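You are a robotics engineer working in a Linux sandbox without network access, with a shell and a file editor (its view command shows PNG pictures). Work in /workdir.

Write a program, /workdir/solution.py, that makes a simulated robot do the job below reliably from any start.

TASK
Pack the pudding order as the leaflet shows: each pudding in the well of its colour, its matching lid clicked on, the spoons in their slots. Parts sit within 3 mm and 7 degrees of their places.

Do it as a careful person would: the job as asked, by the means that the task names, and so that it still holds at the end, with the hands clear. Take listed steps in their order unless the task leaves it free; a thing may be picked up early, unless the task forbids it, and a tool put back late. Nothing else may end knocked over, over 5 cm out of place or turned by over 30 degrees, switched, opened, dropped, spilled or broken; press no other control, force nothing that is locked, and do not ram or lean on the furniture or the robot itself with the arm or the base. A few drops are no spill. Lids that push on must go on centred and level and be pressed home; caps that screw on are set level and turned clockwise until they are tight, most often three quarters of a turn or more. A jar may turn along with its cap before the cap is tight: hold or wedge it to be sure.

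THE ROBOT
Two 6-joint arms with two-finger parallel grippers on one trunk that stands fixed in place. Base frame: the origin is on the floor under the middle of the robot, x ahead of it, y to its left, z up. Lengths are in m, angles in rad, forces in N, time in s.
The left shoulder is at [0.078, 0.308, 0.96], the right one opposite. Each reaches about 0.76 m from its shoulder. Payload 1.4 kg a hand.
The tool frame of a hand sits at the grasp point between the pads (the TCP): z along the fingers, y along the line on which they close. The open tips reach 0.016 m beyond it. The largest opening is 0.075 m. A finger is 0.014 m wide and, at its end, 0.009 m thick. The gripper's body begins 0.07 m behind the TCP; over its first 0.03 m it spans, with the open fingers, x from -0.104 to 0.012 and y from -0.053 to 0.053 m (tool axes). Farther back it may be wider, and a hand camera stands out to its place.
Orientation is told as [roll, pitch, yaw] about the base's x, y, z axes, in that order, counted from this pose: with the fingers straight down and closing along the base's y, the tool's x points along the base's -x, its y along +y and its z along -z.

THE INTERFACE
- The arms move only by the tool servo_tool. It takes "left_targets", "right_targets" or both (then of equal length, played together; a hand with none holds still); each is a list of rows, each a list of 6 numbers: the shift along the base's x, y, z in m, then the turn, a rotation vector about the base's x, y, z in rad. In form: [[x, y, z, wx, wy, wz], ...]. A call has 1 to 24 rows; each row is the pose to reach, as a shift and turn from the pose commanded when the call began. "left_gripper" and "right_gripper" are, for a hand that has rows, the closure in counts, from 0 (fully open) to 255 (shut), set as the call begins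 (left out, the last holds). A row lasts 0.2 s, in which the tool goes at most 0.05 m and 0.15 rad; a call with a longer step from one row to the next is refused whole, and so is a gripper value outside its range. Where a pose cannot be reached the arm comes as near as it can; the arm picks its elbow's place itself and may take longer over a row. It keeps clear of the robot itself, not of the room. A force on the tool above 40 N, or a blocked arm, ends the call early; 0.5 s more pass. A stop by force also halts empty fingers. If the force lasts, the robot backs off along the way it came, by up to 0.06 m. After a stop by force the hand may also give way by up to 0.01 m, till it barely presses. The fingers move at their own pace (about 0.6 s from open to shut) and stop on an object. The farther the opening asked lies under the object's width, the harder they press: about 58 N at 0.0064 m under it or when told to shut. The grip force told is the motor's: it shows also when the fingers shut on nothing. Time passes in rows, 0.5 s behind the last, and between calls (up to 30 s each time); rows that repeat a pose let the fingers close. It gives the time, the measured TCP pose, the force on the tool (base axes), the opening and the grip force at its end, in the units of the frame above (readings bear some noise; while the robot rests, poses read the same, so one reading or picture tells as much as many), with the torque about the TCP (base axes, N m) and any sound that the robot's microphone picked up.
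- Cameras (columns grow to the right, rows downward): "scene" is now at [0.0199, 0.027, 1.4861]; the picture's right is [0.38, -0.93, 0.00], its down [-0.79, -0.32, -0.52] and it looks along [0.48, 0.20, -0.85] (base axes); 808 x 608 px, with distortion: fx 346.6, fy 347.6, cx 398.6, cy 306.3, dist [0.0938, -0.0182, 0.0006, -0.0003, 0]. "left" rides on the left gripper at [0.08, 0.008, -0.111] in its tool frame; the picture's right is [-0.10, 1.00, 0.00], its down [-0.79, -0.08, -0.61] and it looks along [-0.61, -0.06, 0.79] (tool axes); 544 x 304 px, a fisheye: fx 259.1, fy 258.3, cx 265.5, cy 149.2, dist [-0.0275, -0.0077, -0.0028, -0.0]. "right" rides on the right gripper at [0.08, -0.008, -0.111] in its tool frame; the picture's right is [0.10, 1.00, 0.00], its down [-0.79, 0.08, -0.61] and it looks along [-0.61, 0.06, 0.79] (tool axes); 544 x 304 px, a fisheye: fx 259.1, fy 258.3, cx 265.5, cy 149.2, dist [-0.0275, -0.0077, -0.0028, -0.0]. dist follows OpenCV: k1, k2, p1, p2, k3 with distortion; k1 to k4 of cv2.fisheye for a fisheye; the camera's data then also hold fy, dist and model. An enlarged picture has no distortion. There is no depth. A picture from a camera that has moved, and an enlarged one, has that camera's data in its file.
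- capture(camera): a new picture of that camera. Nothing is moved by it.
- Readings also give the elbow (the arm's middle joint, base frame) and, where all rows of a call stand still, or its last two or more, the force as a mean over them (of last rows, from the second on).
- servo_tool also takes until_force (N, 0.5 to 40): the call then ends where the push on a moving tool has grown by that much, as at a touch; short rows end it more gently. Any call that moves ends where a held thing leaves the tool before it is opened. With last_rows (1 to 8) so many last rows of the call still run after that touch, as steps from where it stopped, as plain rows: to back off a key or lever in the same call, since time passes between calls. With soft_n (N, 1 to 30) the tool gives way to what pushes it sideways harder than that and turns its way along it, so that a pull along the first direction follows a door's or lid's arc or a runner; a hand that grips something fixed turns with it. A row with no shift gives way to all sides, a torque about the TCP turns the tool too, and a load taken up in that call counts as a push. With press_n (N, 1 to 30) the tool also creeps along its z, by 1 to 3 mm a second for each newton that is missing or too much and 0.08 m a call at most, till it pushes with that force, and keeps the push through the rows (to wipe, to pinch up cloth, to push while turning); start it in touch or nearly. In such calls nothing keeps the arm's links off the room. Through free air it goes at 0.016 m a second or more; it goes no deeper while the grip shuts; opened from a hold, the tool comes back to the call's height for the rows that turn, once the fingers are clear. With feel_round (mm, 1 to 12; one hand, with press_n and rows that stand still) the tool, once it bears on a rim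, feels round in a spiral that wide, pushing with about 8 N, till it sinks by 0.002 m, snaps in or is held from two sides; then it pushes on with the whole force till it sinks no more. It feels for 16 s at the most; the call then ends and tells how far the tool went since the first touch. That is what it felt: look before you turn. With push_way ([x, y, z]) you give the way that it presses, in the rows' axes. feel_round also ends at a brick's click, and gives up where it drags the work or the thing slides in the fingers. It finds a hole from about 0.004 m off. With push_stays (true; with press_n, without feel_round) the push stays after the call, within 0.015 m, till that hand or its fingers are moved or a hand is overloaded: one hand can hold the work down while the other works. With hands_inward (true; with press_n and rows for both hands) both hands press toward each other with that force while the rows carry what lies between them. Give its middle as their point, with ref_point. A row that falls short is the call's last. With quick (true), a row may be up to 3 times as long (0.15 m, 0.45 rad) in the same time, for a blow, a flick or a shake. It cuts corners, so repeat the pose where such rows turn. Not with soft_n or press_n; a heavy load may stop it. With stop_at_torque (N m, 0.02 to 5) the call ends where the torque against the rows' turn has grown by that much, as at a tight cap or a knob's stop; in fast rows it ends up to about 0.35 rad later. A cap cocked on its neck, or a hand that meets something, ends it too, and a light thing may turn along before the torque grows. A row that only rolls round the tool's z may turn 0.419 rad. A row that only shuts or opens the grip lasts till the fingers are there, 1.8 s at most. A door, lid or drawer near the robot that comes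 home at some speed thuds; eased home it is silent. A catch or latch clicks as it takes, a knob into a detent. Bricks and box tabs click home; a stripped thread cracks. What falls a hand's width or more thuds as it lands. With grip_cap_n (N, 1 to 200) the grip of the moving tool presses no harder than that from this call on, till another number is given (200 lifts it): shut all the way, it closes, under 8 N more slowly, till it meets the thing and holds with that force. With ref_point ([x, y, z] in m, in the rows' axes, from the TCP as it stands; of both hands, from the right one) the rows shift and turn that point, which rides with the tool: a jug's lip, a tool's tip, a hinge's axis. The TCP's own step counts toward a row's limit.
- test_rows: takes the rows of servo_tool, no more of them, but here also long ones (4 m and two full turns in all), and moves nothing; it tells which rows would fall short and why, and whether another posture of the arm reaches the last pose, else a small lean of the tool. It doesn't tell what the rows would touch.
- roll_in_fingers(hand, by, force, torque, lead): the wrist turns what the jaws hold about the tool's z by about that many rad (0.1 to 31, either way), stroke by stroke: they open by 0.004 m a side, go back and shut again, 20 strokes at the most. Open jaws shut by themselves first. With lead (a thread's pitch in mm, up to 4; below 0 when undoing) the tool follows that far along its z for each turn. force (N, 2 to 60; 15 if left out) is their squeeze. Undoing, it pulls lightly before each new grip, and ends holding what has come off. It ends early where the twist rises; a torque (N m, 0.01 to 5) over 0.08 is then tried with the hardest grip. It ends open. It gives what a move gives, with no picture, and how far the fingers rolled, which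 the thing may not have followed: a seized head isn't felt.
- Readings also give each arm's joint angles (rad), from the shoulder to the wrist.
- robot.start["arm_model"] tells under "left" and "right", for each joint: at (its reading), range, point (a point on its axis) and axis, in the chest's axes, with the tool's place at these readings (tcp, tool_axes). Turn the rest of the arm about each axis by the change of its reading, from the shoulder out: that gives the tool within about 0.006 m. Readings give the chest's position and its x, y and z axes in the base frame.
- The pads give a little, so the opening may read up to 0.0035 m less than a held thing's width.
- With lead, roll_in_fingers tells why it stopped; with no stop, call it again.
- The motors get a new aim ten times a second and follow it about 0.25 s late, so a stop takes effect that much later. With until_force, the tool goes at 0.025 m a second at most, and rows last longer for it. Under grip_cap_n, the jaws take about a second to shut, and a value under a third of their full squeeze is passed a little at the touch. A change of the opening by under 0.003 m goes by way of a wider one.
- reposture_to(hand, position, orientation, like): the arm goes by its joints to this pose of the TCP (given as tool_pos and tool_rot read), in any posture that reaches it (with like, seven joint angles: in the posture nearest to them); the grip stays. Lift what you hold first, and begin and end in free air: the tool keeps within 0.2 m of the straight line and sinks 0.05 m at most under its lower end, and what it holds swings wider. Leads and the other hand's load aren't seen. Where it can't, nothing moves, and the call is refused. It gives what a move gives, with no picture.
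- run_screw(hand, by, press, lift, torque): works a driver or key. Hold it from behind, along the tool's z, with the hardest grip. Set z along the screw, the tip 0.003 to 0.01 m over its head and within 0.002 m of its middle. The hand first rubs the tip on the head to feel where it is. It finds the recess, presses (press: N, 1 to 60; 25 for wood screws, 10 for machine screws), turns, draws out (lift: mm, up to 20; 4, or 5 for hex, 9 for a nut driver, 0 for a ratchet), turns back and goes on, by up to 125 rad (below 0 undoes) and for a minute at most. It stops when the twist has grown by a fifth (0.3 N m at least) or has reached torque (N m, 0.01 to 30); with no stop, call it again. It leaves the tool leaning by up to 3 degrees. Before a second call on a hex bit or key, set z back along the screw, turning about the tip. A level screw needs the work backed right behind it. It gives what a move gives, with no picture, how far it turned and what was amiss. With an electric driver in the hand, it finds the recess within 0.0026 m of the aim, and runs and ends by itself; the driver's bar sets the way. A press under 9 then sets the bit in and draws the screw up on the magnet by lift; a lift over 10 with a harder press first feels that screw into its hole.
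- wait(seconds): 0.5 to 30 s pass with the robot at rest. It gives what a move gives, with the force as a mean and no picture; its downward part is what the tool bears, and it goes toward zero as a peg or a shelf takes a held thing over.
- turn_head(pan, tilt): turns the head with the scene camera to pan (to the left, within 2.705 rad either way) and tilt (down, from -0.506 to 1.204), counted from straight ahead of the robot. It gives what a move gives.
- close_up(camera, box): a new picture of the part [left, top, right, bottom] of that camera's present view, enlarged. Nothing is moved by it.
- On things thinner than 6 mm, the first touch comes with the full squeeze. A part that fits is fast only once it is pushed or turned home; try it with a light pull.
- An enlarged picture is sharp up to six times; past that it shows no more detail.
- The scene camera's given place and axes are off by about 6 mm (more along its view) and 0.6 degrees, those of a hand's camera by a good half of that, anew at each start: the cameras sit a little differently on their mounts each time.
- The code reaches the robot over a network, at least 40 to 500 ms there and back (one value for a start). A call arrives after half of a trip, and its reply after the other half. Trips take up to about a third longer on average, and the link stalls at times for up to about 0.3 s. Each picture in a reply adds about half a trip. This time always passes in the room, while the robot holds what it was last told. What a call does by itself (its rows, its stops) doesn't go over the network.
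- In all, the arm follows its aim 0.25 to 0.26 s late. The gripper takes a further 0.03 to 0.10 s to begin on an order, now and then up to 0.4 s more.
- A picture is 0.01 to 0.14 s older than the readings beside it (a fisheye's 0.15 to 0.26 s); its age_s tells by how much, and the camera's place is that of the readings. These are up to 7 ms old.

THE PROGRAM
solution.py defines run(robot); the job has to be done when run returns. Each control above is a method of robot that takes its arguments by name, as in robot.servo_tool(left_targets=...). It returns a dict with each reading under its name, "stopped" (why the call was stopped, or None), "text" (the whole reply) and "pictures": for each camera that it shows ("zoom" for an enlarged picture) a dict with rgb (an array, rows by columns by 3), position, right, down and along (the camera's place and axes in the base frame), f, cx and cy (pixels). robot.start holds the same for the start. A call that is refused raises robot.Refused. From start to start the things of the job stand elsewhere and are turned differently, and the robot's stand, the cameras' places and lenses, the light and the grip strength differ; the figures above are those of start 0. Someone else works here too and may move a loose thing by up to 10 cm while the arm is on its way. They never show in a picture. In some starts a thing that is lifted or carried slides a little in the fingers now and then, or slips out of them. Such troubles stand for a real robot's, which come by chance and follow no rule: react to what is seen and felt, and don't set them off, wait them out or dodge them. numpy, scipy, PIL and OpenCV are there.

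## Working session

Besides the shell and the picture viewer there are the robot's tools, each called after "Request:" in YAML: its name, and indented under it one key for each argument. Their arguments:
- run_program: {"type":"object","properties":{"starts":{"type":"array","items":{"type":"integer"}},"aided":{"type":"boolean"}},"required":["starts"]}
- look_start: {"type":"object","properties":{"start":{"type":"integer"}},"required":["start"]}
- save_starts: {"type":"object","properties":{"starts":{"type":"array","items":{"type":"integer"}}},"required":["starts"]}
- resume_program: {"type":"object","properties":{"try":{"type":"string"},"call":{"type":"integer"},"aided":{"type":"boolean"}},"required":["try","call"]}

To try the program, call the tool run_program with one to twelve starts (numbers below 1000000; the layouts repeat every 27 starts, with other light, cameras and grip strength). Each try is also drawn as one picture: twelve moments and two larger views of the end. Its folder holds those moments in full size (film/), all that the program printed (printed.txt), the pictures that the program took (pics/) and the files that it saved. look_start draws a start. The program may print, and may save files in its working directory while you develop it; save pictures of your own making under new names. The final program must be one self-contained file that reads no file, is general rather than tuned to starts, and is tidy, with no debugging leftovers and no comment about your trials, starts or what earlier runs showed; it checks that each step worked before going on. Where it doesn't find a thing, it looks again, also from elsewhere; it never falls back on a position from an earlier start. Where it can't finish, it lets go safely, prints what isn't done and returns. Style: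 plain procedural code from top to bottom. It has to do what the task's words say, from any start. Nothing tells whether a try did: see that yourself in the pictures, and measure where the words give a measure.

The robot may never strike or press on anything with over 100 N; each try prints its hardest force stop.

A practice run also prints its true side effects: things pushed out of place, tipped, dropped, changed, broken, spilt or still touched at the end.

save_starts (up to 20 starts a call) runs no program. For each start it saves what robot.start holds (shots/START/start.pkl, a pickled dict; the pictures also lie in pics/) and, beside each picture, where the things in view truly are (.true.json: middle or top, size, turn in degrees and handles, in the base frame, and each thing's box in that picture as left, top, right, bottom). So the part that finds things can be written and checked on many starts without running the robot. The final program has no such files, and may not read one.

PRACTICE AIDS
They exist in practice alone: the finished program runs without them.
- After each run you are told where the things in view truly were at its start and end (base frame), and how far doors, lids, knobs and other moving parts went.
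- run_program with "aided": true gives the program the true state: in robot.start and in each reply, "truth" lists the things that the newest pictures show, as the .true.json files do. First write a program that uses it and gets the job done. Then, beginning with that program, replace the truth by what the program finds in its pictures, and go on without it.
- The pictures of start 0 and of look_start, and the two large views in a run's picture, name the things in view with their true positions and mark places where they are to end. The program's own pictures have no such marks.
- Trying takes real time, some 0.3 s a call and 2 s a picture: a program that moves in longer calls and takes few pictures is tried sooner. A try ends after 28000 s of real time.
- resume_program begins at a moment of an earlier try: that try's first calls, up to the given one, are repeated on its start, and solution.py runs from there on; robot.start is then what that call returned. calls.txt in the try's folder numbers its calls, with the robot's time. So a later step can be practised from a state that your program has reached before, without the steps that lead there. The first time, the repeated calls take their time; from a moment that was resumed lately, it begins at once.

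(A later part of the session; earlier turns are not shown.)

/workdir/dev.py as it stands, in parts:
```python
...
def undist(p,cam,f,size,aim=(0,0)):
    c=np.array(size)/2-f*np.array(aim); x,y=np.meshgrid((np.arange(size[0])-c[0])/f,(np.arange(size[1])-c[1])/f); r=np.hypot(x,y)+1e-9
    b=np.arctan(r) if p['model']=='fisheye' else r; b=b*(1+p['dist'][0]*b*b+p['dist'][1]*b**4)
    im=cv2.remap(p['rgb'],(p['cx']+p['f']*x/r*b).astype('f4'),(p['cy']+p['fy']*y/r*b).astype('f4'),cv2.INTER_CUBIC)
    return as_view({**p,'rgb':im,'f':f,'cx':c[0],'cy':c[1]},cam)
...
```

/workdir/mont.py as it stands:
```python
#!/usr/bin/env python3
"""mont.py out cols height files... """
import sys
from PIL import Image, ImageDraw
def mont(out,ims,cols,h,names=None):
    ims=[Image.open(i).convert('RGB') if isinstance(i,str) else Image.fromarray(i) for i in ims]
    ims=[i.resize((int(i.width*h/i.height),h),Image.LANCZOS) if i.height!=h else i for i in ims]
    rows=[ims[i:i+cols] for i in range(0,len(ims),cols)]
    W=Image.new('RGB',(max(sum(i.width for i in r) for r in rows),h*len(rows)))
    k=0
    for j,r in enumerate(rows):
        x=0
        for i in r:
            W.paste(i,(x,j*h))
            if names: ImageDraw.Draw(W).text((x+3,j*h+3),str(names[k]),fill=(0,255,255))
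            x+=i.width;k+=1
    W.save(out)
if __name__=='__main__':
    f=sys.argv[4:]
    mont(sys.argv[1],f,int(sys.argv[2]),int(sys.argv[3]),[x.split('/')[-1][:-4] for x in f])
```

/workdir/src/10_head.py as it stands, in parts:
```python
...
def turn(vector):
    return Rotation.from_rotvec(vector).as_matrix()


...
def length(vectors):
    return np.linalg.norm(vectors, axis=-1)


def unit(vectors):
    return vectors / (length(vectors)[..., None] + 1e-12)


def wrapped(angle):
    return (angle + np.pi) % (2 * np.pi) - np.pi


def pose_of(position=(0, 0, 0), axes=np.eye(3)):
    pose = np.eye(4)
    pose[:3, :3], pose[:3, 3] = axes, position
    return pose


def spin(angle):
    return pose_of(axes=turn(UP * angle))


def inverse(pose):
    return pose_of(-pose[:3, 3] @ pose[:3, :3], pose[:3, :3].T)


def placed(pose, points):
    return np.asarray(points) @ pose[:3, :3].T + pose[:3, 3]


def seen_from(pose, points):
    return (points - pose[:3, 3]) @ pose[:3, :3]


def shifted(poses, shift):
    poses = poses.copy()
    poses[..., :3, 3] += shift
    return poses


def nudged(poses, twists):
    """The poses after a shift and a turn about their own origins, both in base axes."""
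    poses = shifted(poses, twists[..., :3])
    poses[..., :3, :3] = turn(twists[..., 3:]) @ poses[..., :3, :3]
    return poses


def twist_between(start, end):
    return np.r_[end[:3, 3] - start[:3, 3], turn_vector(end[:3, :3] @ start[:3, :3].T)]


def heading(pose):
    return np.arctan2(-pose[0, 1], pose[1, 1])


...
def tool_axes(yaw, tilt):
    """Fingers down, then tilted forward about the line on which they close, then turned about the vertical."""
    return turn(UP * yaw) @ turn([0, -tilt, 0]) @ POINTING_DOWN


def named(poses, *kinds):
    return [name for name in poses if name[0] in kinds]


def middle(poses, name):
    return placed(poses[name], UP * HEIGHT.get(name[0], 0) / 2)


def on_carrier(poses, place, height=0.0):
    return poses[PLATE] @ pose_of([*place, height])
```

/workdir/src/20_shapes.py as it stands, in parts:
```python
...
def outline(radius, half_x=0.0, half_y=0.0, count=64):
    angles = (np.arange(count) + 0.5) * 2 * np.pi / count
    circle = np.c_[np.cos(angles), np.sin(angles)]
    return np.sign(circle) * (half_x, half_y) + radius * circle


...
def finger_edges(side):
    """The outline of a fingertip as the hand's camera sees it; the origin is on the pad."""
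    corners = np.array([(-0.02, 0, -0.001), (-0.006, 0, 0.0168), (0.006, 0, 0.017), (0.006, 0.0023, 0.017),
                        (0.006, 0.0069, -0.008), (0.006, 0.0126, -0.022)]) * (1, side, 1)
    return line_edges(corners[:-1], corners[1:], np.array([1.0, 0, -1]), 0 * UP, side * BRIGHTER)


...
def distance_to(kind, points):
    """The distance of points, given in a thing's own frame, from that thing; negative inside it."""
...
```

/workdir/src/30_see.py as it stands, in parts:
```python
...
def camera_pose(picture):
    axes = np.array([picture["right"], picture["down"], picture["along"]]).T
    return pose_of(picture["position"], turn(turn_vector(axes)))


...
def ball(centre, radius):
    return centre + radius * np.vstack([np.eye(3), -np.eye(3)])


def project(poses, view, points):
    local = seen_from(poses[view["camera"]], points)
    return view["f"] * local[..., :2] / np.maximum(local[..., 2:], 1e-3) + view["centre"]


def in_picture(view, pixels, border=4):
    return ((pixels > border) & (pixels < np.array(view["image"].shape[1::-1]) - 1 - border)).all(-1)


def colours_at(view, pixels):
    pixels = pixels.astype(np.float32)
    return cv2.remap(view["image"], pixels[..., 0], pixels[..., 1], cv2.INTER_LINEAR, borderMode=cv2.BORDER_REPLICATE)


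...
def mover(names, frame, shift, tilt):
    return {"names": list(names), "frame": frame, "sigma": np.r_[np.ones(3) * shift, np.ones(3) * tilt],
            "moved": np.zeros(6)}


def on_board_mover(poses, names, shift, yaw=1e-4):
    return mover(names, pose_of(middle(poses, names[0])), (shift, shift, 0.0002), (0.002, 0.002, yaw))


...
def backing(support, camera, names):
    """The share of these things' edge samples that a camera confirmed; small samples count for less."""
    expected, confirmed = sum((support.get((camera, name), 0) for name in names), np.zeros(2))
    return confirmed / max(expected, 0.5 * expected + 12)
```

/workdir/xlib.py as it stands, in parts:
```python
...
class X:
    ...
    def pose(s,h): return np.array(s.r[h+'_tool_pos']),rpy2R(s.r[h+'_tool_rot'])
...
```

View /workdir/tmp/a.png

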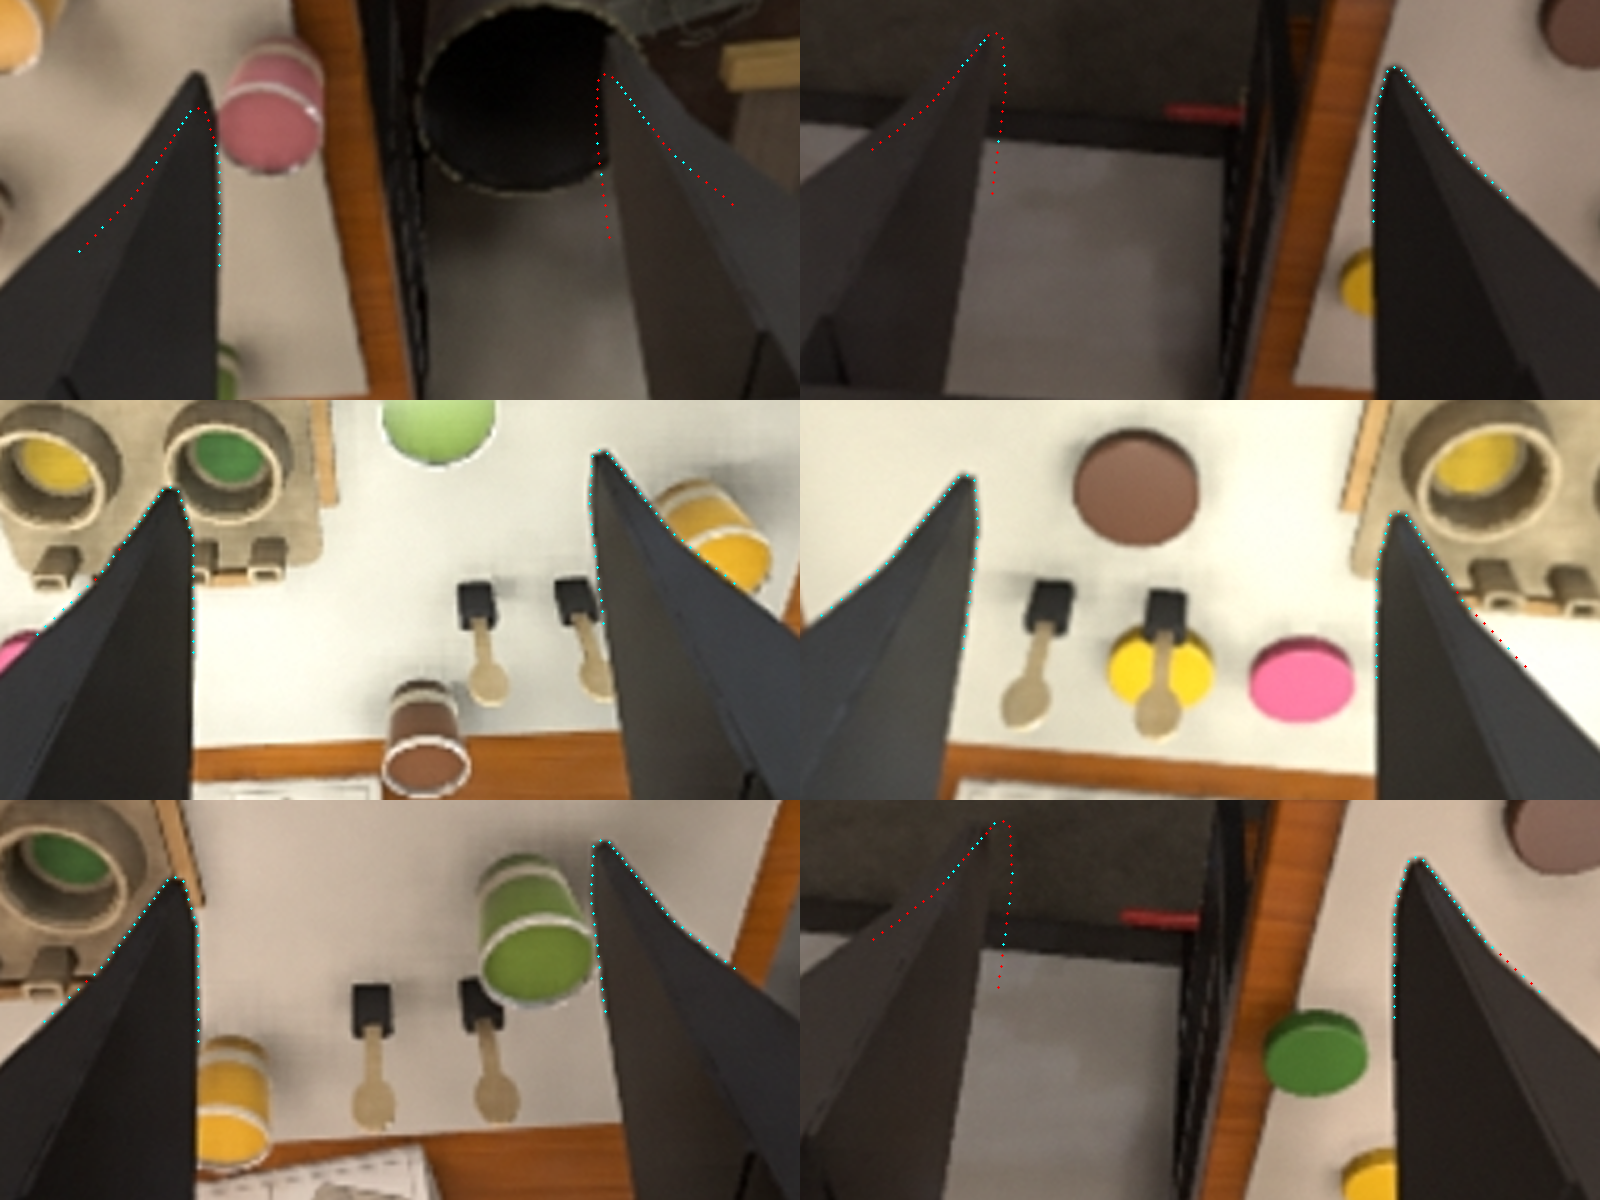

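```bash
cd /workdir; python3 - <<'EOF'
s=open('src/20_shapes.py').read()
s=s.replace("""[(-0.02, 0, -0.001), (-0.006, 0, 0.0168), (0.006, 0, 0.017), (0.006, 0.0023, 0.017),
                        (0.006, 0.0069, -0.008), (0.006, 0.0126, -0.022)]""","""[(-0.02, 0, -0.0028), (-0.006, 0, 0.015), (0.006, 0, 0.0152), (0.006, 0.0023, 0.0152),
                        (0.006, 0.0069, -0.0098), (0.006, 0.012, -0.0225)]""")
open('src/20_shapes.py','w').write(s)
EOF
cat > src/35_arm.py <<'EOF'
# ---------------------------------------------------------------- the arms and their errors

def arm_posture(arm, tools):
    """For an array of tool poses: the joint angles, the reach that is left over, and each joint's axis and place."""
    tool_x, tool_z = tools[:, :3, 0], tools[:, :3, 2]
    wrist = tools[:, :3, 3] + tools[:, :3, :3] @ WRIST_IN_TOOL
    outward = unit((wrist - ARM_BASE[arm]) * (1, 1, 0))
    sideways = np.cross(UP, outward)

    def raised(angle):
        return np.sin(angle)[:, None] * outward + np.cos(angle)[:, None] * UP

    pitch = np.arctan2((tool_z * outward).sum(1), tool_z[:, 2]) % (2 * np.pi)
    swing = np.arcsin(np.clip((tool_z * sideways).sum(1), -1, 1))
    unrolled = raised(pitch + np.pi / 2)
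    roll = np.arctan2((tool_x * np.cross(tool_z, unrolled)).sum(1), (tool_x * unrolled).sum(1))
    near_end, far_end = ARM_BASE[arm] + SHOULDER_OUT * outward, wrist - WRIST_LINK * raised(pitch)
    span = far_end - near_end
    bend = np.arccos(np.clip((length(span) ** 2 - UPPER_ARM ** 2 - FOREARM ** 2) / (2 * UPPER_ARM * FOREARM), -1, 1))
    shoulder = (np.arctan2((span * outward).sum(1), span[:, 2])
                - np.arctan2(FOREARM * np.sin(bend), UPPER_ARM + FOREARM * np.cos(bend)))
    elbow = bend + 0.24
    return {"joints": np.c_[np.arctan2(outward[:, 1], outward[:, 0]), shoulder, elbow, pitch - shoulder - elbow, swing, roll],
            "spare": UPPER_ARM + FOREARM - length(span),
            "axes": np.stack(np.broadcast_arrays(UP, sideways, sideways, sideways, unrolled, tool_z), 1),
            "places": np.stack(np.broadcast_arrays(ARM_BASE[arm], near_end, near_end + UPPER_ARM * raised(shoulder),
                                                   far_end, wrist, wrist), 1)}


def error_modes(arm, tools):
    """Twists of the tool, each of a likely size, that come from an offset in a joint, the hand or the base."""
    posture = arm_posture(arm, tools)
    axes = posture["axes"] * np.array([0.008, 0.008, 0.01, 0.015, 0.015, 0.03])[:, None]
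    modes = np.zeros((len(tools), 12, 6))
    modes[:, :6] = np.dstack([np.cross(axes, tools[:, None, :3, 3] - posture["places"]), axes])
    modes[:, 6:9, 3:] = 0.035 * tools[:, :3, :3].transpose(0, 2, 1)
    modes[:, 9:, :3] = 0.008 * np.eye(3)
    return modes


def trust_in_last_look(hand, readings):
    apart = (length(readings[:, :3, 3] - hand["seen at"][:3, 3]) / 0.25) ** 2
    return np.exp(-apart - ((readings[:, :3, :3] - hand["seen at"][:3, :3]) ** 2).sum((1, 2)) / 3)


def reading_error(world, arm, readings):
    """The twists that lead from readings to true poses: a model fitted to all looks, plus the last one's rest."""
    hand = world[arm]
    return (np.linalg.solve(hand["normal"], hand["pull"]) @ error_modes(arm, readings)
            + trust_in_last_look(hand, readings)[:, None] * hand["rest"])


def reading_for(world, arm, tools):
    return nudged(tools, -reading_error(world, arm, tools))


def learn_error(world, arm, true_pose):
    hand = world[arm]
    error, modes = twist_between(hand["reading"], true_pose), error_modes(arm, hand["reading"][None])[0]
    weighted = modes / np.repeat([0.003, 0.008], 3) ** 2
    hand["normal"], hand["pull"] = hand["normal"] + weighted @ modes.T, hand["pull"] + weighted @ error
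    hand["rest"], hand["seen at"] = error - np.linalg.solve(hand["normal"], hand["pull"]) @ modes, hand["reading"]


def doubt(world, arm):
    """How far off the hand's estimated pose may be: a shift and a turn."""
    hand = world[arm]
    modes = error_modes(arm, hand["reading"][None])[0]
    spread = np.sqrt(np.diag(modes.T @ np.linalg.solve(hand["normal"], modes))).reshape(2, 3).max(1)
    return np.hypot(spread, np.array([0.005, 0.012]) * (1 - 0.6 * trust_in_last_look(hand, hand["reading"][None])))


def fingers(arm):
    return [("finger", (arm, side)) for side in (1, -1)]


def refresh(world):
    """Put the hands, and all that rides on them, where the readings say they truly are."""
    poses = world["poses"]
    for arm in ARMS:
        hand = world[arm]
        tool = nudged(hand["reading"], reading_error(world, arm, hand["reading"][None])[0])
        poses["hand", arm], poses["camera", arm] = tool, tool @ hand["mount"]
        for name in fingers(arm):
            poses[name] = tool @ pose_of([0, name[1][1] * max(hand["opening"], 0.003) / 2, 0])
        if hand["holds"]:
            poses[hand["holds"]] = tool @ hand["grip"]


def read_pose(reply, arm):
    axes = Rotation.from_euler("xyz", reply[arm + "_tool_rot"]).as_matrix() @ POINTING_DOWN
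    return pose_of(reply[arm + "_tool_pos"], axes)


def take_readings(world, reply):
    for arm in ARMS:
        world[arm].update(reading=read_pose(reply, arm), opening=reply[arm + "_gripper_width"])
    refresh(world)


def new_world(start):
    """All that is known of the room. "holder" tells what a part sits in or on; None stands for the board."""
    world = {"poses": {("deck", "robot"): np.eye(4), ("camera", "scene"): camera_pose(start["pictures"]["scene"])},
             "holder": {}, "scene error": np.eye(4)}
    for arm in ARMS:
        mount = inverse(read_pose(start, arm)) @ camera_pose(start["pictures"][arm])
        world[arm] = {"given mount": mount, "mount": mount, "calibrated": False, "normal": np.eye(12),
                      "pull": np.zeros(12), "rest": np.zeros(6), "seen at": np.eye(4), "holds": None, "grip": None}
    take_readings(world, start)
    return world


EOF
cat > src/40_find.py <<'EOF'
# ---------------------------------------------------------------- finding things

def take_view(robot, world, camera, points):
    view = close_up(robot, world, camera, points)
    if camera == "scene":
        world["poses"]["camera", "scene"] = view["given"] @ world["scene error"]
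    else:
        world[camera]["reading"] = view["given"] @ inverse(world[camera]["given mount"])
        refresh(world)
    return view


def plan_view(poses, view, frame, xs, ys):
    """The logarithm of the colours on a frame's level plane, which of them are in view, and their places."""
    points = placed(frame, np.dstack([*np.meshgrid(xs, ys), np.zeros((len(ys), len(xs)))]))
    pixels = project(poses, view, points)
    return np.log(colours_at(view, pixels)), in_picture(view, pixels), points


def carrier_poses(plate):
    poses = {PLATE: plate}
    poses.update({("well", flavour): on_carrier(poses, place) for flavour, place in WELLS.items()})
    poses.update({("slot", number): on_carrier(poses, place) for number, place in enumerate(SLOTS)})
    poses.update({("stand", number): on_carrier(poses, place) for number, place in enumerate(STANDS)})
    return poses


def carrier_guesses(poses, view):
    """Places where four spots differ from the middle between them as the wells' colours do from the pulp."""
    cell, hub = 0.004, np.mean(list(WELLS.values()), 0)
    colours, seen, points = plan_view(poses, view, pose_of(UP * (BOARD_Z + FLOOR)),
                                      np.arange(0.1, 0.9, cell), np.arange(-0.7, 0.7, cell))
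    colours = cv2.GaussianBlur(colours, (0, 0), 1.2)
    guesses = []
    for yaw in np.radians(np.arange(-180, 180, 8)):
        misfit = np.where(seen, 0.0, np.inf)
        for flavour, place in WELLS.items():
            step = np.round(turn(UP * yaw)[:2, :2] @ (place - hub) / cell).astype(int)
            off = np.roll(colours, -step, (1, 0)) - colours - np.subtract(COLOURS["well", flavour], COLOURS[PLATE])
            misfit += ((off - 0.6 * off.mean(2, keepdims=True)) ** 2).sum(2)
        centre = points.reshape(-1, 3)[misfit.argmin()]
        guesses.append((misfit.min(), pose_of([*centre[:2], BOARD_Z]) @ spin(yaw) @ pose_of([*-hub, 0])))
    return [pose for _, pose in sorted(guesses, key=lambda guess: guess[0])[:4]]


def fit_carrier(world, view, guess, span):
    """Fit the carrier and the scene camera's error to a view; keep them if the picture bears them out."""
    poses = {**world["poses"], **carrier_poses(guess)}
    group = named(poses, *CARRIER)
    movers = [on_board_mover(poses, group + named(poses, "stand"), 0.03, 0.1),
              mover([view["camera"]], poses[view["camera"]], 0.007, 0.008)]
    poses, support = fit(poses, [view], group, movers, [(view, group, span)])
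    if backing(support, "scene", group) < 0.6:
        return False
    world["poses"], world["scene error"] = poses, inverse(view["given"]) @ poses[view["camera"]]
    return True


def find_carrier(robot, world):
    for pan in (None, 0.4, -0.4, 0.0):
        if pan is not None:
            robot.turn_head(pan=pan, tilt=1.0)
        ahead = placed(world["poses"]["camera", "scene"], [(-0.7, -0.5, 1), (0.7, 0.5, 1)])
        view = take_view(robot, world, "scene", ahead)
        if any(fit_carrier(world, view, guess, 0.025) for guess in carrier_guesses(world["poses"], view)):
            view = take_view(robot, world, "scene", ball(middle(world["poses"], PLATE), 0.16))
            if fit_carrier(world, view, world["poses"][PLATE], 0.01):
                return True
    return False


def hues(colours):
    red, green, blue = np.moveaxis(np.asarray(colours), -1, 0)
    return np.stack([red - green, (red + green) / 2 - blue, 0.13 * (red + green + blue)], -1)


def coloured_spots(poses, view):
    """For each flavour, the middles of the largest patches of its colour on the board."""
    cell = 0.002
    xs, ys = (np.arange(low - 0.02, high + 0.02, cell) for low, high in (BOARD_X, BOARD_Y))
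    colours, seen, points = plan_view(poses, view, shifted(poses[PLATE], UP * 0.02), xs, ys)
    seen &= distance_to("plate", seen_from(poses[PLATE], points) * (1, 1, 0)) > 0
    if seen.sum() < 1000:
        return {}
    light = colours[seen].sum(1)
    hue = hues(colours - np.median(colours[seen][light >= np.median(light)], 0))
    samples = named(COLOURS, "cup", "lid")
    likeness = unit(hue) @ unit(hues([COLOURS[name] for name in samples])).T
    flavours = np.array([name[1] for name in samples])[likeness.argmax(2)]
    spots = {flavour: [] for flavour in WELLS}
    for flavour in WELLS:
        mask = (seen & (flavours == flavour) & (likeness.max(2) > 0.85) & (length(hue) > 0.22)).astype(np.uint8)
        depth = cv2.distanceTransform(cv2.morphologyEx(mask, cv2.MORPH_CLOSE, np.ones((3, 3))), cv2.DIST_L2, 3) * cell
        while depth.max() > 0.009 and len(spots[flavour]) < 5:
            spots[flavour].append(points.reshape(-1, 3)[depth.argmax()])
            depth[length(points - spots[flavour][-1]) < 0.045] = 0
    return spots


def search_board(world, view, wanted):
    """Look for these cups and lids all over the board; gives those that are not found."""
    poses, missing = world["poses"], []
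    spots = coloured_spots(poses, view) if wanted else {}
    eye = poses[view["camera"]][:3, 3]
    for name in wanted:
        best = (0.6, None)
        for spot in spots.get(name[1], []):
            centre = eye + (spot - eye) * (BOARD_Z + 0.7 * HEIGHT[name[0]] - eye[2]) / (spot[2] - eye[2])
            tried = {other: pose for other, pose in poses.items() if other not in wanted or other not in missing + [name]}
            tried[name] = pose_of([*centre[:2], BOARD_Z])
            slack = mover([view["camera"]], poses[view["camera"]], 0.003, 1e-4)
            tried, support = fit(tried, [view], [name], [on_board_mover(tried, [name], 0.03), slack], [(view, [name], 0.025)])
            if backing(support, view["camera"][1], [name]) > best[0]:
                best = backing(support, view["camera"][1], [name]), tried[name]
        if best[1] is None:
            missing.append(name)
        else:
            poses[name], world["holder"][name] = best[1], None
    return missing


def part_movers(world, names, target=None):
    """Movers for what may sit a little off its known pose; the target may be farther off."""
    poses, movers = world["poses"], []
    for name in named(names, "stand", *PARTS):
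        holder = world["holder"].get(name)
        if name[0] == "stand":
            movers.append(on_board_mover(poses, [name], 0.001))
        elif holder is None:
            movers.append(on_board_mover(poses, [name], 0.03 if name == target else 0.003))
        elif holder[0] == "hand":
            movers.append(mover([name], poses[holder], (0.004, 0.002, 0.004), (0.015, 0.06, 0.015)))
        else:
            movers.append(mover([name], poses[name], (0.001, 0.001, 0.003 if name == target else 0.0005), 0.02))
    return movers


def adopt(world, poses, support, cameras, names):
    """Keep the fitted poses of the things that a camera confirmed, and tell which these are."""
    confirmed = [name for name in names if max(backing(support, camera, [name]) for camera in cameras) > 0.55]
    world["poses"].update({name: poses[name] for name in confirmed})
    return confirmed


def survey(robot, world):
    """Check the whole board with the scene camera. Gives the parts that it confirms or newly finds."""
    halves = [[(x, y, z) for x in BOARD_X for y in (end, -0.1 * end) for z in (0, 0.06)] for end in BOARD_Y]
    views = [take_view(robot, world, "scene", placed(world["poses"][PLATE], half)) for half in halves]
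    names = named(world["poses"], *CARRIER, "stand", *PARTS)
    camera = ("camera", "scene")
    movers = [mover([camera], world["poses"][camera], 0.003, 0.004)] + part_movers(world, names)
    poses, support = fit(world["poses"], views, names, movers)
    if backing(support, "scene", named(names, "well", "slot")) > 0.55:
        world["poses"][camera], world["scene error"] = poses[camera], inverse(views[0]["given"]) @ poses[camera]
    confirmed = adopt(world, poses, support, ["scene"], named(names, "stand", *PARTS))
    wanted = missing = [name for name in named(COLOURS, "cup", "lid")
                        if name not in confirmed and world["holder"].get(name) is None]
    for view in views:
        missing = search_board(world, view, missing)
    return confirmed + [name for name in wanted if name not in missing]


def calibrate_mount(robot, world, arm):
    """Find where the hand's camera truly sits from the outline of the open fingertips."""
    poses, hand, tips = world["poses"], world[arm], fingers(arm)
    view = take_view(robot, world, arm, np.vstack([ball(poses[name][:3, 3], 0.03) for name in tips]))
    near = {name: poses[name] for name in [view["camera"], *tips]}
    near, support = fit(near, [view], tips, [mover([view["camera"]], near[view["camera"]], 0.004, 0.005)], [(view, tips, 0.014)])
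    if min(backing(support, arm, [name]) for name in tips) > 0.7:
        hand.update(mount=inverse(poses["hand", arm]) @ near[view["camera"]], calibrated=True)
        refresh(world)


def look(robot, world, arm, points, target=None, with_scene=False):
    """Fit the hand, what it holds and the things around these points. Gives the things that were confirmed."""
    hand, held = world[arm], world[arm]["holds"]
    shift, tilt = doubt(world, arm)
    span = min(0.05, 2 * (shift + 0.2 * tilt))
    views = [take_view(robot, world, arm, np.vstack([ball(point, span) for point in points]))]
    if with_scene:
        views.append(take_view(robot, world, "scene", ball(np.mean(points, 0), 0.09)))
    poses = world["poses"]
    around = [name for name in named(poses, *CARRIER, "stand", *PARTS)
              if name != held and length(middle(poses, name) - np.mean(points, 0)) < 0.25]
    riding = [("hand", arm), ("camera", arm), *fingers(arm)] + [held] * bool(held)
    names = around + [held] * bool(held)
    movers = [mover(riding, poses["hand", arm], shift, tilt), mover([("camera", "scene")], poses["camera", "scene"], 0.002, 0.003)]
    sweeps = [(views[0], around, span)] + [(view, [held], 0.008) for view in views if held]
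    if target in around and world["holder"].get(target) is None:
        sweeps.append((views[0], [target], 0.02))
    poses, support = fit(poses, views, names, movers + part_movers(world, names, target), sweeps)
    if backing(support, arm, around) < 0.45:
        return []
    learn_error(world, arm, poses["hand", arm])
    confirmed = adopt(world, poses, support, [arm, "scene"], names)
    if held in confirmed:
        hand["grip"] = inverse(poses["hand", arm]) @ poses[held]
    refresh(world)
    return confirmed


EOF
cat > src/50_plan.py <<'EOF'
# ---------------------------------------------------------------- reach and clearance

def strain(world, arm, tools):
    """0 for poses well within the arm's range, rising to 1 at its limits and above 1 beyond them."""
    posture = arm_posture(arm, reading_for(world, arm, tools))
    slack = np.minimum(posture["joints"] - JOINT_LOW, JOINT_HIGH - posture["joints"]).min(1)
    return np.maximum(0, np.maximum(1 - posture["spare"] / 0.015, 1 - slack / 0.2))


def hand_spheres(opening):
    """The hand as spheres in the tool frame: x, y, z, radius, and 1 for those that may skim the board."""
    plate = [(-0.005, 0.016), (-0.013, 0.008), (-0.021, 0), (-0.029, -0.008), (-0.037, -0.016), (-0.045, -0.025),
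             (-0.056, -0.033), (-0.067, -0.04), (-0.085, -0.046), (-0.104, -0.052), (-0.008, -0.002),
             (-0.014, -0.017), (-0.027, -0.032)] + [(0.006, z) for z in (0.016, 0.004, -0.01, -0.025, -0.04, -0.056)]
    spheres = [(x, side * (opening / 2 + thickness), z, 0, z > -0.012)
               for x, z in plate for side in (1, -1) for thickness in (0, max(0.009, 0.007 - 0.36 * z))]
    spheres += [(x, y, -0.076, 0.015, 0) for x in (-0.09, -0.06, -0.03, -0.003) for y in (-0.04, 0, 0.04)]
    spheres += [(-0.044, 0, z, radius, 0) for z, radius in ((-0.115, 0.034), (-0.16, 0.036), (-0.21, 0.05))]
    spheres += [(x, 0, -0.111, 0.012, 0) for x in (0.025, 0.05)] + [(0.078, y, -0.111, 0.016, 0) for y in (0.008, -0.008)]
    return np.array(spheres)


def part_spheres(kind, grip):
    if kind == "spoon":
        spheres = [(0, 0, z, 0.005, 0) for z in np.arange(0.005, 0.07, 0.012)] + [(0, 0, 0.081, 0.012, 0)]
    else:
        rings = [(0.016, 0.007), (0.019, 0.03), (0.021, 0.054)] if kind == "cup" else [(0.024, 0.007)]
        spheres = [(x, y, z, 0.007, 0) for radius, z in rings for x, y in outline(radius, count=12)]
    spheres = np.array(spheres)
    return np.c_[placed(grip, spheres[:, :3]), spheres[:, 3:]]


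def clearance(poses, tools, spheres, without=()):
    """For each tool pose, the least gap between these spheres and the room, counted up to 0.05."""
    points = tools[:, None, :3, 3] + spheres[:, :3] @ tools[:, :3, :3].transpose(0, 2, 1)
    depth, _, height = np.moveaxis(seen_from(poses[PLATE], points), -1, 0)
    gaps = np.minimum(np.where((spheres[:, 4] > 0) & (height > 0), 0.05, height), LEAFLET_X + 0.3 * height - depth)
    for name in named(poses, "deck", *CARRIER, "stand", *PARTS):
        near = length(points - middle(poses, name)) < {"deck": np.inf, "plate": 0.2}.get(name[0], 0.11)
        if name not in without and near.any():
            gaps[near] = np.minimum(gaps[near], distance_to(name[0], seen_from(poses[name], points[near])))
    return np.minimum((gaps - spheres[:, 3]).min(1), 0.05)


# ---------------------------------------------------------------- grasps
# A site is a pose for a part and what holds it there. A station is how one arm, with one grasp, works at a site.

@functools.cache
def grasps(kind):
    """Ways to hold a part: the tool's pose in the part's frame, the width held, and a cost."""
    choices = []

    def add(point, yaw, degrees, width, cost):
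        choices.append({"tool": pose_of(point, tool_axes(yaw, np.radians(degrees))), "width": width, "cost": cost})

    if kind == "cup":
        for degrees in (-30, -15, 0, 12, 22, 32, 42, 50, 58, 65):
            add([0, 0, 0.048 + 0.004 * (degrees > 45)], 0, degrees, 0.053, (abs(degrees - 15) / 30) ** 2)
        for short, degrees in itertools.product((0.007, 0.013, 0.018), (60, 64, 68)):
            add([-short, 0, 0.056], 0, degrees, 0.053, 3 + 400 * short)
    if kind == "lid":
        for degrees in (-25, -18, -10, 0, 10, 18, 25, 32, 40, 50):
            corner = tool_axes(0, np.radians(degrees)) @ [0.006 if degrees >= 0 else -0.005, 0, 0.016]
            ahead = np.copysign(0.0055 * (1 - abs(degrees) / 50), degrees)
            add(np.array([-ahead, 0, 0.003]) - corner, 0, degrees, 0.06, (abs(degrees - 10) / 25) ** 2)
    if kind == "spoon":
        for degrees in (-20, -10, 0, 10, 20, 30, 40, 50, 58, 65, 72):
            point = np.array([0, 0, 0.079]) - tool_axes(np.pi / 2, np.radians(degrees)) @ [-0.001, 0, 0.007]
            add(point, np.pi / 2, degrees, 0.003, (abs(degrees - 10) / 35) ** 2)
        for degrees in (30, 45, 60, 68, 75):
            add([0, 0, 0.079], 0, degrees, 0.022, 8 + (degrees / 50) ** 2)
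    return choices


def opening_for(grasp, margin):
    return min(FULL_OPENING, grasp["width"] + 2 * margin)


def depth_in(holder):
    """How far a part must rise to come free of its holder."""
    return {"stand": 0.028, "slot": 0.028, "well": 0.024, "cup": 0.011}[holder[0]] if holder else 0.0


def stations(world, poses, name, site, margin):
    """The best station at a site for each arm and grasp, among the turns that the part's symmetry allows."""
    kind, found = name[0], []
    without = [name, site["holder"], ("well", name[1]) if site["holder"] else None]
    for arm in ARMS:
        if kind == "spoon":
            spins = [0, np.pi]
        else:
            outward = (site["pose"][:3, 3] - ARM_BASE[arm]) @ site["pose"][:3, :3]
            spins = np.arctan2(outward[1], outward[0]) + np.radians(np.arange(-180, 180, 15))
        frames = np.array([site["pose"] @ spin(angle) for angle in spins])
        for grasp in grasps(kind):
            spheres = hand_spheres(opening_for(grasp, margin))

            def rate(tools, shifts):
                tried = np.concatenate([shifted(tools, shift) for shift in shifts])
                load = strain(world, arm, tried).reshape(len(shifts), -1).max(0)
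                gap = np.zeros(len(tools))
                if (load < 1).any():
                    gaps = clearance(poses, tried[np.tile(load < 1, len(shifts))], spheres, without)
                    gap[load < 1] = gaps.reshape(len(shifts), -1).min(0)
                return np.where(gap > 0.001, 5 * load ** 3 + 8 * np.maximum(0, 1 - gap / 0.016) ** 2, np.inf)

            tools = frames @ grasp["tool"]
            joints = arm_posture(arm, tools)["joints"]
            costs = rate(tools, [0 * UP, (depth_in(site["holder"]) + 0.012) * UP])
            costs += 0.15 * joints[:, 5] ** 2 + 0.5 * joints[:, 4] ** 2
            best = {"cost": np.inf}
            for number in np.argsort(costs)[:4]:
                if costs[number] < best["cost"]:
                    back = -tools[number, :3, 2]
                    ways = np.array([UP, unit(UP + back), back])
                    extra = 0.5 * rate(tools[[number] * 3], [0.02 * ways, 0.045 * ways]) + (0, 0.05, 0.1)
                    if costs[number] + extra.min() < best["cost"]:
                        best = {"cost": costs[number] + extra.min(), "arm": arm, "grasp": grasp, "site": site,
                                "turn": spin(spins[number]), "way": ways[extra.argmin()]}
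            found.append(best)
    return found


def best_transfer(name, picks, puts):
    """The cheapest arm and grasp that serve at both sites."""
    costs = [pick["cost"] + put["cost"] + grasp["cost"] for pick, put, grasp in zip(picks, puts, grasps(name[0]) * 2)]
    number = int(np.argmin(costs))
    return {"cost": costs[number], "name": name, "pick": picks[number], "put": puts[number]}


def site_in(poses, holder):
    height = {"stand": 0.0, "slot": FLOOR, "well": FLOOR, "cup": LID_SEAT}[holder[0]]
    return {"pose": poses[holder] @ pose_of(UP * height), "holder": holder}


def site_of(world, name):
    return {"pose": world["poses"][name], "holder": world["holder"][name]}


def plan_spoon(world, spoons, slots):
    """The first transfer of the cheapest order in which these spoons can go into these slots."""
    def scene(waiting, filled):
        poses = {name: pose for name, pose in world["poses"].items() if name not in spoons or name in waiting}
        return {**poses, **{("spoon", slot): site_in(poses, slot)["pose"] for slot in filled}}

    @functools.cache
    def picks(spoon, waiting):
        return stations(world, scene(waiting, ()), spoon, site_of(world, spoon), 0.011)

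    @functools.cache
    def puts(slot, filled):
        return stations(world, scene((), filled), ("spoon", None), site_in(world["poses"], slot), 0.006)

    @functools.cache
    def cheapest(waiting, free):
        options = [(0.0, None)] * (not waiting or not free)
        for spoon, slot in itertools.product(waiting, free):
            beside = tuple(other for other in waiting if length(middle(world["poses"], other) - middle(world["poses"], spoon)) < 0.2)
            first = best_transfer(spoon, picks(spoon, beside), puts(slot, tuple(other for other in slots if other not in free)))
            rest = cheapest(tuple(other for other in waiting if other != spoon), tuple(other for other in free if other != slot))
            options.append((min(first["cost"], 100 + len(waiting)) + rest[0], first))
        return min(options, key=lambda option: option[0])

    return cheapest(tuple(spoons), tuple(slots))[1]


def plan_transfer(world, name, holder):
    poses = world["poses"]
    return best_transfer(name, stations(world, poses, name, site_of(world, name), 0.011),
                         stations(world, poses, name, site_in(poses, holder), 0.006))


EOF
cat > src/60_move.py <<'EOF'
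# ---------------------------------------------------------------- moving

class Setback(Exception):
    """A step did not work out; the job goes on from a fresh look."""


def servo(robot, world, arm, rows, opening=None, **options):
    if opening is not None:
        options[arm + "_gripper"] = int(round(255 * (1 - opening / FULL_OPENING)))
    reply = robot.servo_tool(**{arm + "_targets": np.asarray(rows).tolist()}, **options)
    take_readings(world, reply)
    return reply


def between(arm, start, end, shares):
    """Tool poses on a straight line. The yaw goes round the way that the wrist allows, and apart from the tilt."""
    def yaw(tool):
        outward = tool[:3, 3] - ARM_BASE[arm]
        azimuth = np.arctan2(outward[1], outward[0])
        return azimuth + wrapped(heading(tool) - azimuth)

    shares, swing = np.asarray(shares)[:, None], yaw(end) - yaw(start)
    twist = twist_between(start, nudged(end, np.r_[0, 0, 0, -swing * UP]))
    tools = nudged(np.tile(start, (len(shares), 1, 1)), shares * twist)
    return nudged(tools, shares * np.r_[0, 0, 0, swing * UP])


def glide(robot, world, arm, goal, opening=None, speed=0.2):
    """Go straight to a pose, starting and ending softly."""
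    start = world["poses"]["hand", arm]
    dense = between(arm, start, goal, np.linspace(0, 1, 9))
    steps = np.array([twist_between(*pair) for pair in zip(dense, dense[1:])])
    count = int(np.ceil(max(length(steps[:, :3]).sum() / (0.2 * speed), length(steps[:, 3:]).sum() / 0.12) * 1.25))
    ramp = np.minimum(np.arange(1, count + 2), np.arange(count + 1, 0, -1)).clip(max=max(1, count / 5))
    tools = between(arm, start, goal, np.cumsum(ramp) / ramp.sum())
    for first in range(0, len(tools), 22):
        readings = reading_for(world, arm, np.r_[start[None], tools[first:first + 22]])
        reply = servo(robot, world, arm, [twist_between(readings[0], row) for row in readings[1:]], opening)
        if reply["stopped"]:
            raise Setback(f"the {arm} arm was stopped: {reply['stopped']}")
        start, opening = tools[first:first + 22][-1], None


def route(world, arm, goal, opening):
    """Corners of a way to a pose: up, across as low as is safe, and down."""
    poses, hand = world["poses"], world[arm]
    start, spheres = poses["hand", arm], hand_spheres(opening)
    if hand["holds"]:
        spheres = np.vstack([spheres, part_spheres(hand["holds"][0], hand["grip"])])
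    options = []
    for lift in np.arange(0, 0.2, 0.015):
        level = max(start[2, 3], goal[2, 3]) + lift
        for slant in (False, True):
            corners = [shifted(tool, UP * (lift if slant else level - tool[2, 3])) for tool in (start, goal)]
            across = between(arm, *corners, np.linspace(0, 1, 25))
            upright = np.r_[between(arm, start, corners[0], (0.5,)), between(arm, corners[1], goal, (0.5,))]
            gap = clearance(poses, across, spheres, [hand["holds"]]).min() if PLATE in poses else 0.05
            tight = clearance(poses, upright, spheres, [hand["holds"]]).min() if PLATE in poses else 0.05
            cost = (lift + 0.01 * (not slant) + 20 * max(0, 0.024 - gap) + 20 * max(0, 0.004 - tight)
                    + 0.1 * max(0, strain(world, arm, across).max() - 0.8))
            options.append((cost, corners))
    return min(options, key=lambda option: option[0])[1] + [goal]


def travel(robot, world, arm, goal, opening=None):
    widest = max(world[arm]["opening"], opening or 0)
    for number, corner in enumerate(route(world, arm, goal, widest)):
        off = twist_between(world["poses"]["hand", arm], corner)
        if number == 1 or length(off[:3]) > 0.008:
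            glide(robot, world, arm, corner, opening if number == 1 else None)


def park(robot, world, arm):
    """Fold the arm away to its side, out of the other's way and of the scene camera's sight."""
    azimuth = np.radians(75) * np.sign(ARM_BASE[arm][1])
    spot = pose_of(ARM_BASE[arm] + turn(UP * azimuth) @ [0.18, 0, 0.05], tool_axes(azimuth, 0))
    if length(world["poses"]["hand", arm][:3, 3] - spot[:3, 3]) > 0.05:
        travel(robot, world, arm, spot)


def home_in(robot, world, arm, goal, within, point=(0, 0, 0), rounds=6):
    """Correct the soft arm until a point of the tool frame is that near its place for the goal pose."""
    for number in range(rounds + 1):
        tool = world["poses"]["hand", arm]
        off, twist = placed(goal, point) - placed(tool, point), twist_between(tool, goal)
        if number == rounds or (length(off * (1, 1, 0.6)) < within and length(twist[3:]) < 0.02):
            return off
        twist[3:] *= 0.5
        twist[:3] = 0.7 * off - np.cross(twist[3:], tool[:3, :3] @ point)
        twist /= max(1, length(twist[:3]) / 0.01, length(twist[3:]) / 0.1)
        reply = servo(robot, world, arm, [twist, twist])
        if reply["stopped"]:
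            raise Setback(f"the {arm} arm was stopped: {reply['stopped']}")


EOF
cat > src/70_job.py <<'EOF'
# ---------------------------------------------------------------- picking and placing

def corners_of(pose, kind):
    half = 0.012 if kind == "spoon" else 0.03
    return placed(pose, [(x, y, z) for x in (-half, half) for y in (-half, half) for z in (0, HEIGHT[kind])])


def pick(robot, world, name, station):
    arm, grasp, hand = station["arm"], station["grasp"], world[station["arm"]]
    planned = world["poses"][name]

    def tool(distance):
        return shifted(world["poses"][name] @ station["turn"] @ grasp["tool"], station["way"] * distance)

    park(robot, world, ARMS[arm == "left"])
    if not hand["calibrated"]:
        travel(robot, world, arm, shifted(tool(0.045), UP * 0.04), FULL_OPENING)
        calibrate_mount(robot, world, arm)
        look(robot, world, arm, corners_of(planned, name[0]), name)
    travel(robot, world, arm, tool(0.045), opening_for(grasp, 0.011))
    for _ in range(3):
        if name not in look(robot, world, arm, corners_of(world["poses"][name], name[0]), name):
            raise Setback("it is not where it was seen")
        if length(world["poses"][name][:3, 3] - planned[:3, 3]) > 0.012:
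            raise Setback("it has been moved")
        off = twist_between(world["poses"]["hand", arm], tool(0.045))
        if length(off[:3]) < 0.008 and length(off[3:]) < 0.03:
            break
        glide(robot, world, arm, tool(0.045))
    glide(robot, world, arm, tool(0.005), speed=0.08)
    if length(home_in(robot, world, arm, tool(0), 0.0013)) > 0.005:
        raise Setback("the fingers do not get to it")
    grip = inverse(world["poses"]["hand", arm]) @ world["poses"][name]
    servo(robot, world, arm, [np.zeros(6)], 0.0)
    if abs(hand["opening"] - grasp["width"]) > 0.006:
        raise Setback("the fingers did not close on it")
    grip[1, 3] -= placed(grip @ station["turn"], grasp["tool"][:3, 3])[1]
    rise = depth_in(world["holder"][name]) + 0.02
    hand.update(holds=name, grip=grip @ station["turn"])
    world["holder"][name] = ("hand", arm)
    glide(robot, world, arm, shifted(world["poses"]["hand", arm], UP * rise), speed=0.08)


def put(robot, world, name, station):
    arm, hand, holder = station["arm"], world[station["arm"]], station["site"]["holder"]
    mouth = depth_in(holder)

    def seat():
        return (site_in(world["poses"], holder) if holder else station["site"])["pose"] @ station["turn"]

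    def tool(height):
        return shifted(seat(), UP * height) @ inverse(hand["grip"])

    travel(robot, world, arm, tool(mouth + 0.022))
    for height in (0.008, 0.003, 0.003, 0.003):
        points = np.vstack([corners_of(world["poses"][name], name[0]), ball(seat()[:3, 3] + UP * mouth, 0.04)])
        seen = look(robot, world, arm, points, holder, with_scene=name[0] == "spoon")
        if name not in seen:
            raise Setback("it is not seen in the hand")
        off = twist_between(world["poses"][name], shifted(seat(), UP * (mouth + 0.004)))
        if length(off[:2]) < 0.001 and abs(off[2]) < 0.006 and length(off[3:5]) < 0.03:
            break
        glide(robot, world, arm, tool(mouth + height + 0.002), speed=0.06)
        home_in(robot, world, arm, tool(mouth + height), 0.0006, hand["grip"][:3, 3])
    for height in np.r_[np.arange(mouth - 0.003, 0, -0.008), 0, 0]:
        off = twist_between(world["poses"][name], shifted(seat(), UP * height))
        servo(robot, world, arm, np.outer((0.5, 1), np.r_[off[:3] * (0.5, 0.5, 1), 0, 0, 0]))
    pushed = 0
    for _ in range(12 if name[0] == "lid" else 2):
        reply = servo(robot, world, arm, [[0, 0, -0.003, 0, 0, 0], [0, 0, -0.006, 0, 0, 0]])
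        pushed += 0.006
        if "click" in reply["text"]:
            break
    look(robot, world, arm, corners_of(world["poses"][name], name[0]))
    servo(robot, world, arm, np.outer((0.25, 0.5, 0.75, 1), [0, 0, pushed - 0.005, 0, 0, 0]))
    hand["holds"], world["holder"][name] = None, holder
    world["poses"][name] = seat()
    servo(robot, world, arm, [np.zeros(6)], opening_for(station["grasp"], 0.006))
    glide(robot, world, arm, shifted(world["poses"]["hand", arm], station["way"] * 0.045), speed=0.1)
    look(robot, world, arm, corners_of(seat(), name[0]), name)


def run(robot):
    world = new_world(robot.start)
    for arm in ARMS:
        park(robot, world, arm)
    find_carrier(robot, world)
    for number in range(4):
        world["poses"]["spoon", number], world["holder"]["spoon", number] = world["poses"]["stand", number], ("stand", number)
    survey(robot, world)
    for step in range(4):
        spoons = [name for name in named(world["poses"], "spoon") if world["holder"][name][0] != "slot"]
        slots = [name for name in named(world["poses"], "slot") if name not in world["holder"].values()]
        plan = plan_spoon(world, spoons, slots)
        pick(robot, world, plan["name"], plan["pick"])
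        put(robot, world, plan["name"], plan["put"])
    for kind, holder in (("cup", "well"), ("lid", "cup")):
        for flavour in WELLS:
            survey(robot, world)
            plan = plan_transfer(world, (kind, flavour), (holder, flavour))
            pick(robot, world, plan["name"], plan["pick"])
            put(robot, world, plan["name"], plan["put"])
    for arm in ARMS:
        park(robot, world, arm)
    survey(robot, world)
EOF
cat > tmp/t2.py <<'EOF'
import sys; sys.path.insert(0,'.')
from dev import *
FL=dict(green='matcha',yellow='mango',pink='berry',brown='cocoa')
def truth(s):
    T=json.load(open(f'shots/{s}/pics/000_scene.true.json'))['things']; o={}
    for t in T:
        n=t['name'].split()
        if n[-1]=='pudding': o['cup',n[0]]=t['centre']
        if n[-1]=='lid': o['lid',FL[n[0]]]=t['centre']
        if n[-1]=='carrier': o[PLATE]=t['centre']; o['yaw']=t['yaw']+90
    return o
class Fake:
    def __init__(s,st): s.start=st
    def turn_head(s,**k): pass
    def close_up(s,camera,box):
        p=s.start['pictures'][camera]; b=np.array(box,float).reshape(2,2)
        q=np.array([[b[i,0],b[j,1]] for i in(0,1) for j in(0,1)])
        u=cv2.undistortPoints(q[:,None],np.array([[p['f'],0,p['cx']],[0,p['fy'],p['cy']],[0,0,1]]),np.array(p['dist'],float))[:,0]
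        f=0.6*min(np.array([808,608])/np.ptp(u,axis=0)); v=undist(p,camera,f,(485,365),(u.min(0)+u.max(0))/2)
        return {'pictures':{'zoom':{**p,'rgb':v['rgb'],'f':f,'cx':v['centre'][0],'cy':v['centre'][1]}}}
for s in range(int(sys.argv[1]),int(sys.argv[2])):
    st=pickle.load(open(f'shots/{s}/start.pkl','rb')); r=Fake(st); w=new_world(st); t=time.time(); T=truth(s)
    if not find_carrier(r,w): print(s,'no carrier'); continue
    t1=time.time()-t; P=w['poses']; d=P[PLATE][:2,3]-T[PLATE][:2]
    for n in range(4): P['spoon',n],w['holder']['spoon',n]=P['stand',n],('stand',n)
    c=survey(r,w)
    print(s,(d*1000).round(),round(np.degrees(heading(P[PLATE]))-T['yaw'],1),'spoons',len(named(c,'spoon')),[(round(1000*length(P[n][:2,3]-T[n][:2]-d)) if n in P and n in T else '-' if n in T else '?') for n in named(COLOURS,'cup','lid')],round(t1,1),round(time.time()-t-t1,1),flush=True)
EOF
export OMP_NUM_THREADS=1 OPENBLAS_NUM_THREADS=1; python3 tmp/t2.py 0 14
```

```text
0 [-3.  2.] -0.2 spoons 4 [2, '-', 2, 2, 0, 1, 1, 1] 2.3 4.0
1 [-1. -8.] -0.4 spoons 0 [1, 1, 4, 2, 2, 0, 1, 0] 2.3 3.4Traceback (most recent call last):
  File "/workdir/tmp/t2.py", line 24, in <module>
    t1=time.time()-t; P=w['poses']; d=P[PLATE][:2,3]-T[PLATE][:2]
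                                                     ~^^^^^^^
KeyError: ('plate', 'carrier')
```

```bash
cd /workdir; export OMP_NUM_THREADS=1 OPENBLAS_NUM_THREADS=1; sed -i "s/    if not find_carrier(r,w)/    if PLATE not in T: print(s,'hidden'); continue\n    if not find_carrier(r,w)/" tmp/t2.py; (python3 tmp/t2.py 2 21 > tmp/o1 2>&1 &  python3 tmp/t2.py 21 40 > tmp/o2 2>&1; wait); cat tmp/o1 tmp/o2
```

```text
2 hidden
3 [-2.  1.] 0.0 spoons 2 [2, 3, 2, 2, 2, '-', 2, 3] 2.5 3.5
4 [ 4. -4.] -0.6 spoons 0 [3, '-', 5, 3, 1, '-', 2, 1] 2.1 3.5
5 [-2. -4.] 0.1 spoons 3 [1, 1, 1, 2, 1, '-', 1, 2] 2.1 4.3
6 [-4. -1.] -0.2 spoons 4 [2, 3, 1, 3, 518, 0, 1, 546] 2.5 4.3
7 [3. 8.] 0.3 spoons 4 [2, 2, 1, 0, 2, '-', 2, 2] 2.5 4.2
8 [-8.  4.] 0.0 spoons 1 [2, 2, 1, '-', 1, 1, '-', 1] 2.1 3.7
9 [-4.  9.] -0.4 spoons 4 [5, 3, 3, 3, 0, 345, 2, 2] 2.4 3.8
10 [-4.  6.] -0.2 spoons 0 [2, 2, 2, 1, 1, '-', 1, '-'] 2.9 4.5
11 hidden
12 [-2. 10.] 0.4 spoons 1 ['-', 2, '-', 2, 2, 3, 1, 3] 2.7 3.4
13 [-7.  5.] -0.4 spoons 1 ['-', '-', 4, 3, 1, 2, 1, 1] 2.9 4.6
14 [ 0. -1.] 0.2 spoons 3 ['-', 2, 1, '-', 2, 2, 424, '-'] 2.8 4.1
15 [-5.  8.] 0.4 spoons 4 ['-', 2, 1, 136, 3, 3, 3, 3] 2.8 3.6
16 [3. 2.] -0.6 spoons 1 [2, '-', '-', '-', 3, 2, 1, 2] 2.4 4.1
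17 [-6.  8.] -0.4 spoons 4 [3, 2, '-', 2, 1, 1, 1, 1] 2.6 3.7
18 no carrier
19 no carrier
20 [1. 5.] -0.4 spoons 4 [2, 2, 1, 3, 1, 1, 1, 1] 2.7 4.5
21 [-4.  9.] 0.6 spoons 3 [1, 3, '-', 2, 3, 3, 4, 4] 2.4 3.7
22 [-8. -3.] -0.1 spoons 2 [2, 1, '-', 3, '-', 1, 1, 623] 2.3 3.7
23 [-6.  1.] 0.3 spoons 1 [2, 1, 2, 1, 2, 2, 1, 2] 2.1 3.7
24 [0. 6.] -0.4 spoons 1 ['-', '-', 3, 4, 1, '-', 1, 1] 2.5 3.5
25 [-8. -3.] -0.4 spoons 3 [3, 4, 3, 2, 2, 1, 2, 0] 2.4 3.7
26 [-1. -5.] -0.1 spoons 2 [1, 2, 2, '-', 1, 1, 1, 1] 2.3 4.2
27 [1. 6.] -0.4 spoons 4 [3, '-', 3, 3, 1, 2, 0, 1] 2.2 4.6
28 [-0.  4.] 0.5 spoons 4 [1, 2, 3, 4, 3, 3, 3, 2] 2.5 4.0
29 hidden
30 [ 0. -3.] -0.9 spoons 3 [5, 7, 7, '-', 1, '-', 4, 4] 2.7 3.8
31 [7. 5.] 0.0 spoons 1 [1, 1, 1, 1, 2, '-', 1, '-'] 2.7 5.1
32 [-2.  2.] -0.3 spoons 2 ['-', 3, 3, 4, 3, 1, 0, 1] 2.6 3.7
33 [6. 3.] 0.2 spoons 2 [1, 2, 1, 1, 3, '-', 2, '-'] 2.5 4.2
34 [-5.  0.] -0.4 spoons 4 [2, 3, 3, 2, 2, 1, 2, 2] 2.5 4.2
35 [-1. -3.] -0.4 spoons 0 [1, 2, 2, '-', 344, 1, 576, 2] 2.6 3.9
36 [9. 9.] 0.6 spoons 4 [3, 2, 2, 3, 4, 3, 5, 4] 2.5 3.6
37 no carrier
38 [1. 3.] 0.3 spoons 2 [1, 0, 1, 2, 2, 2, 2, 2] 2.9 4.1
39 [ 8. -2.] -0.1 spoons 4 ['-', '-', '-', 1, 0, 1, 0, 1] 2.4 3.8
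```

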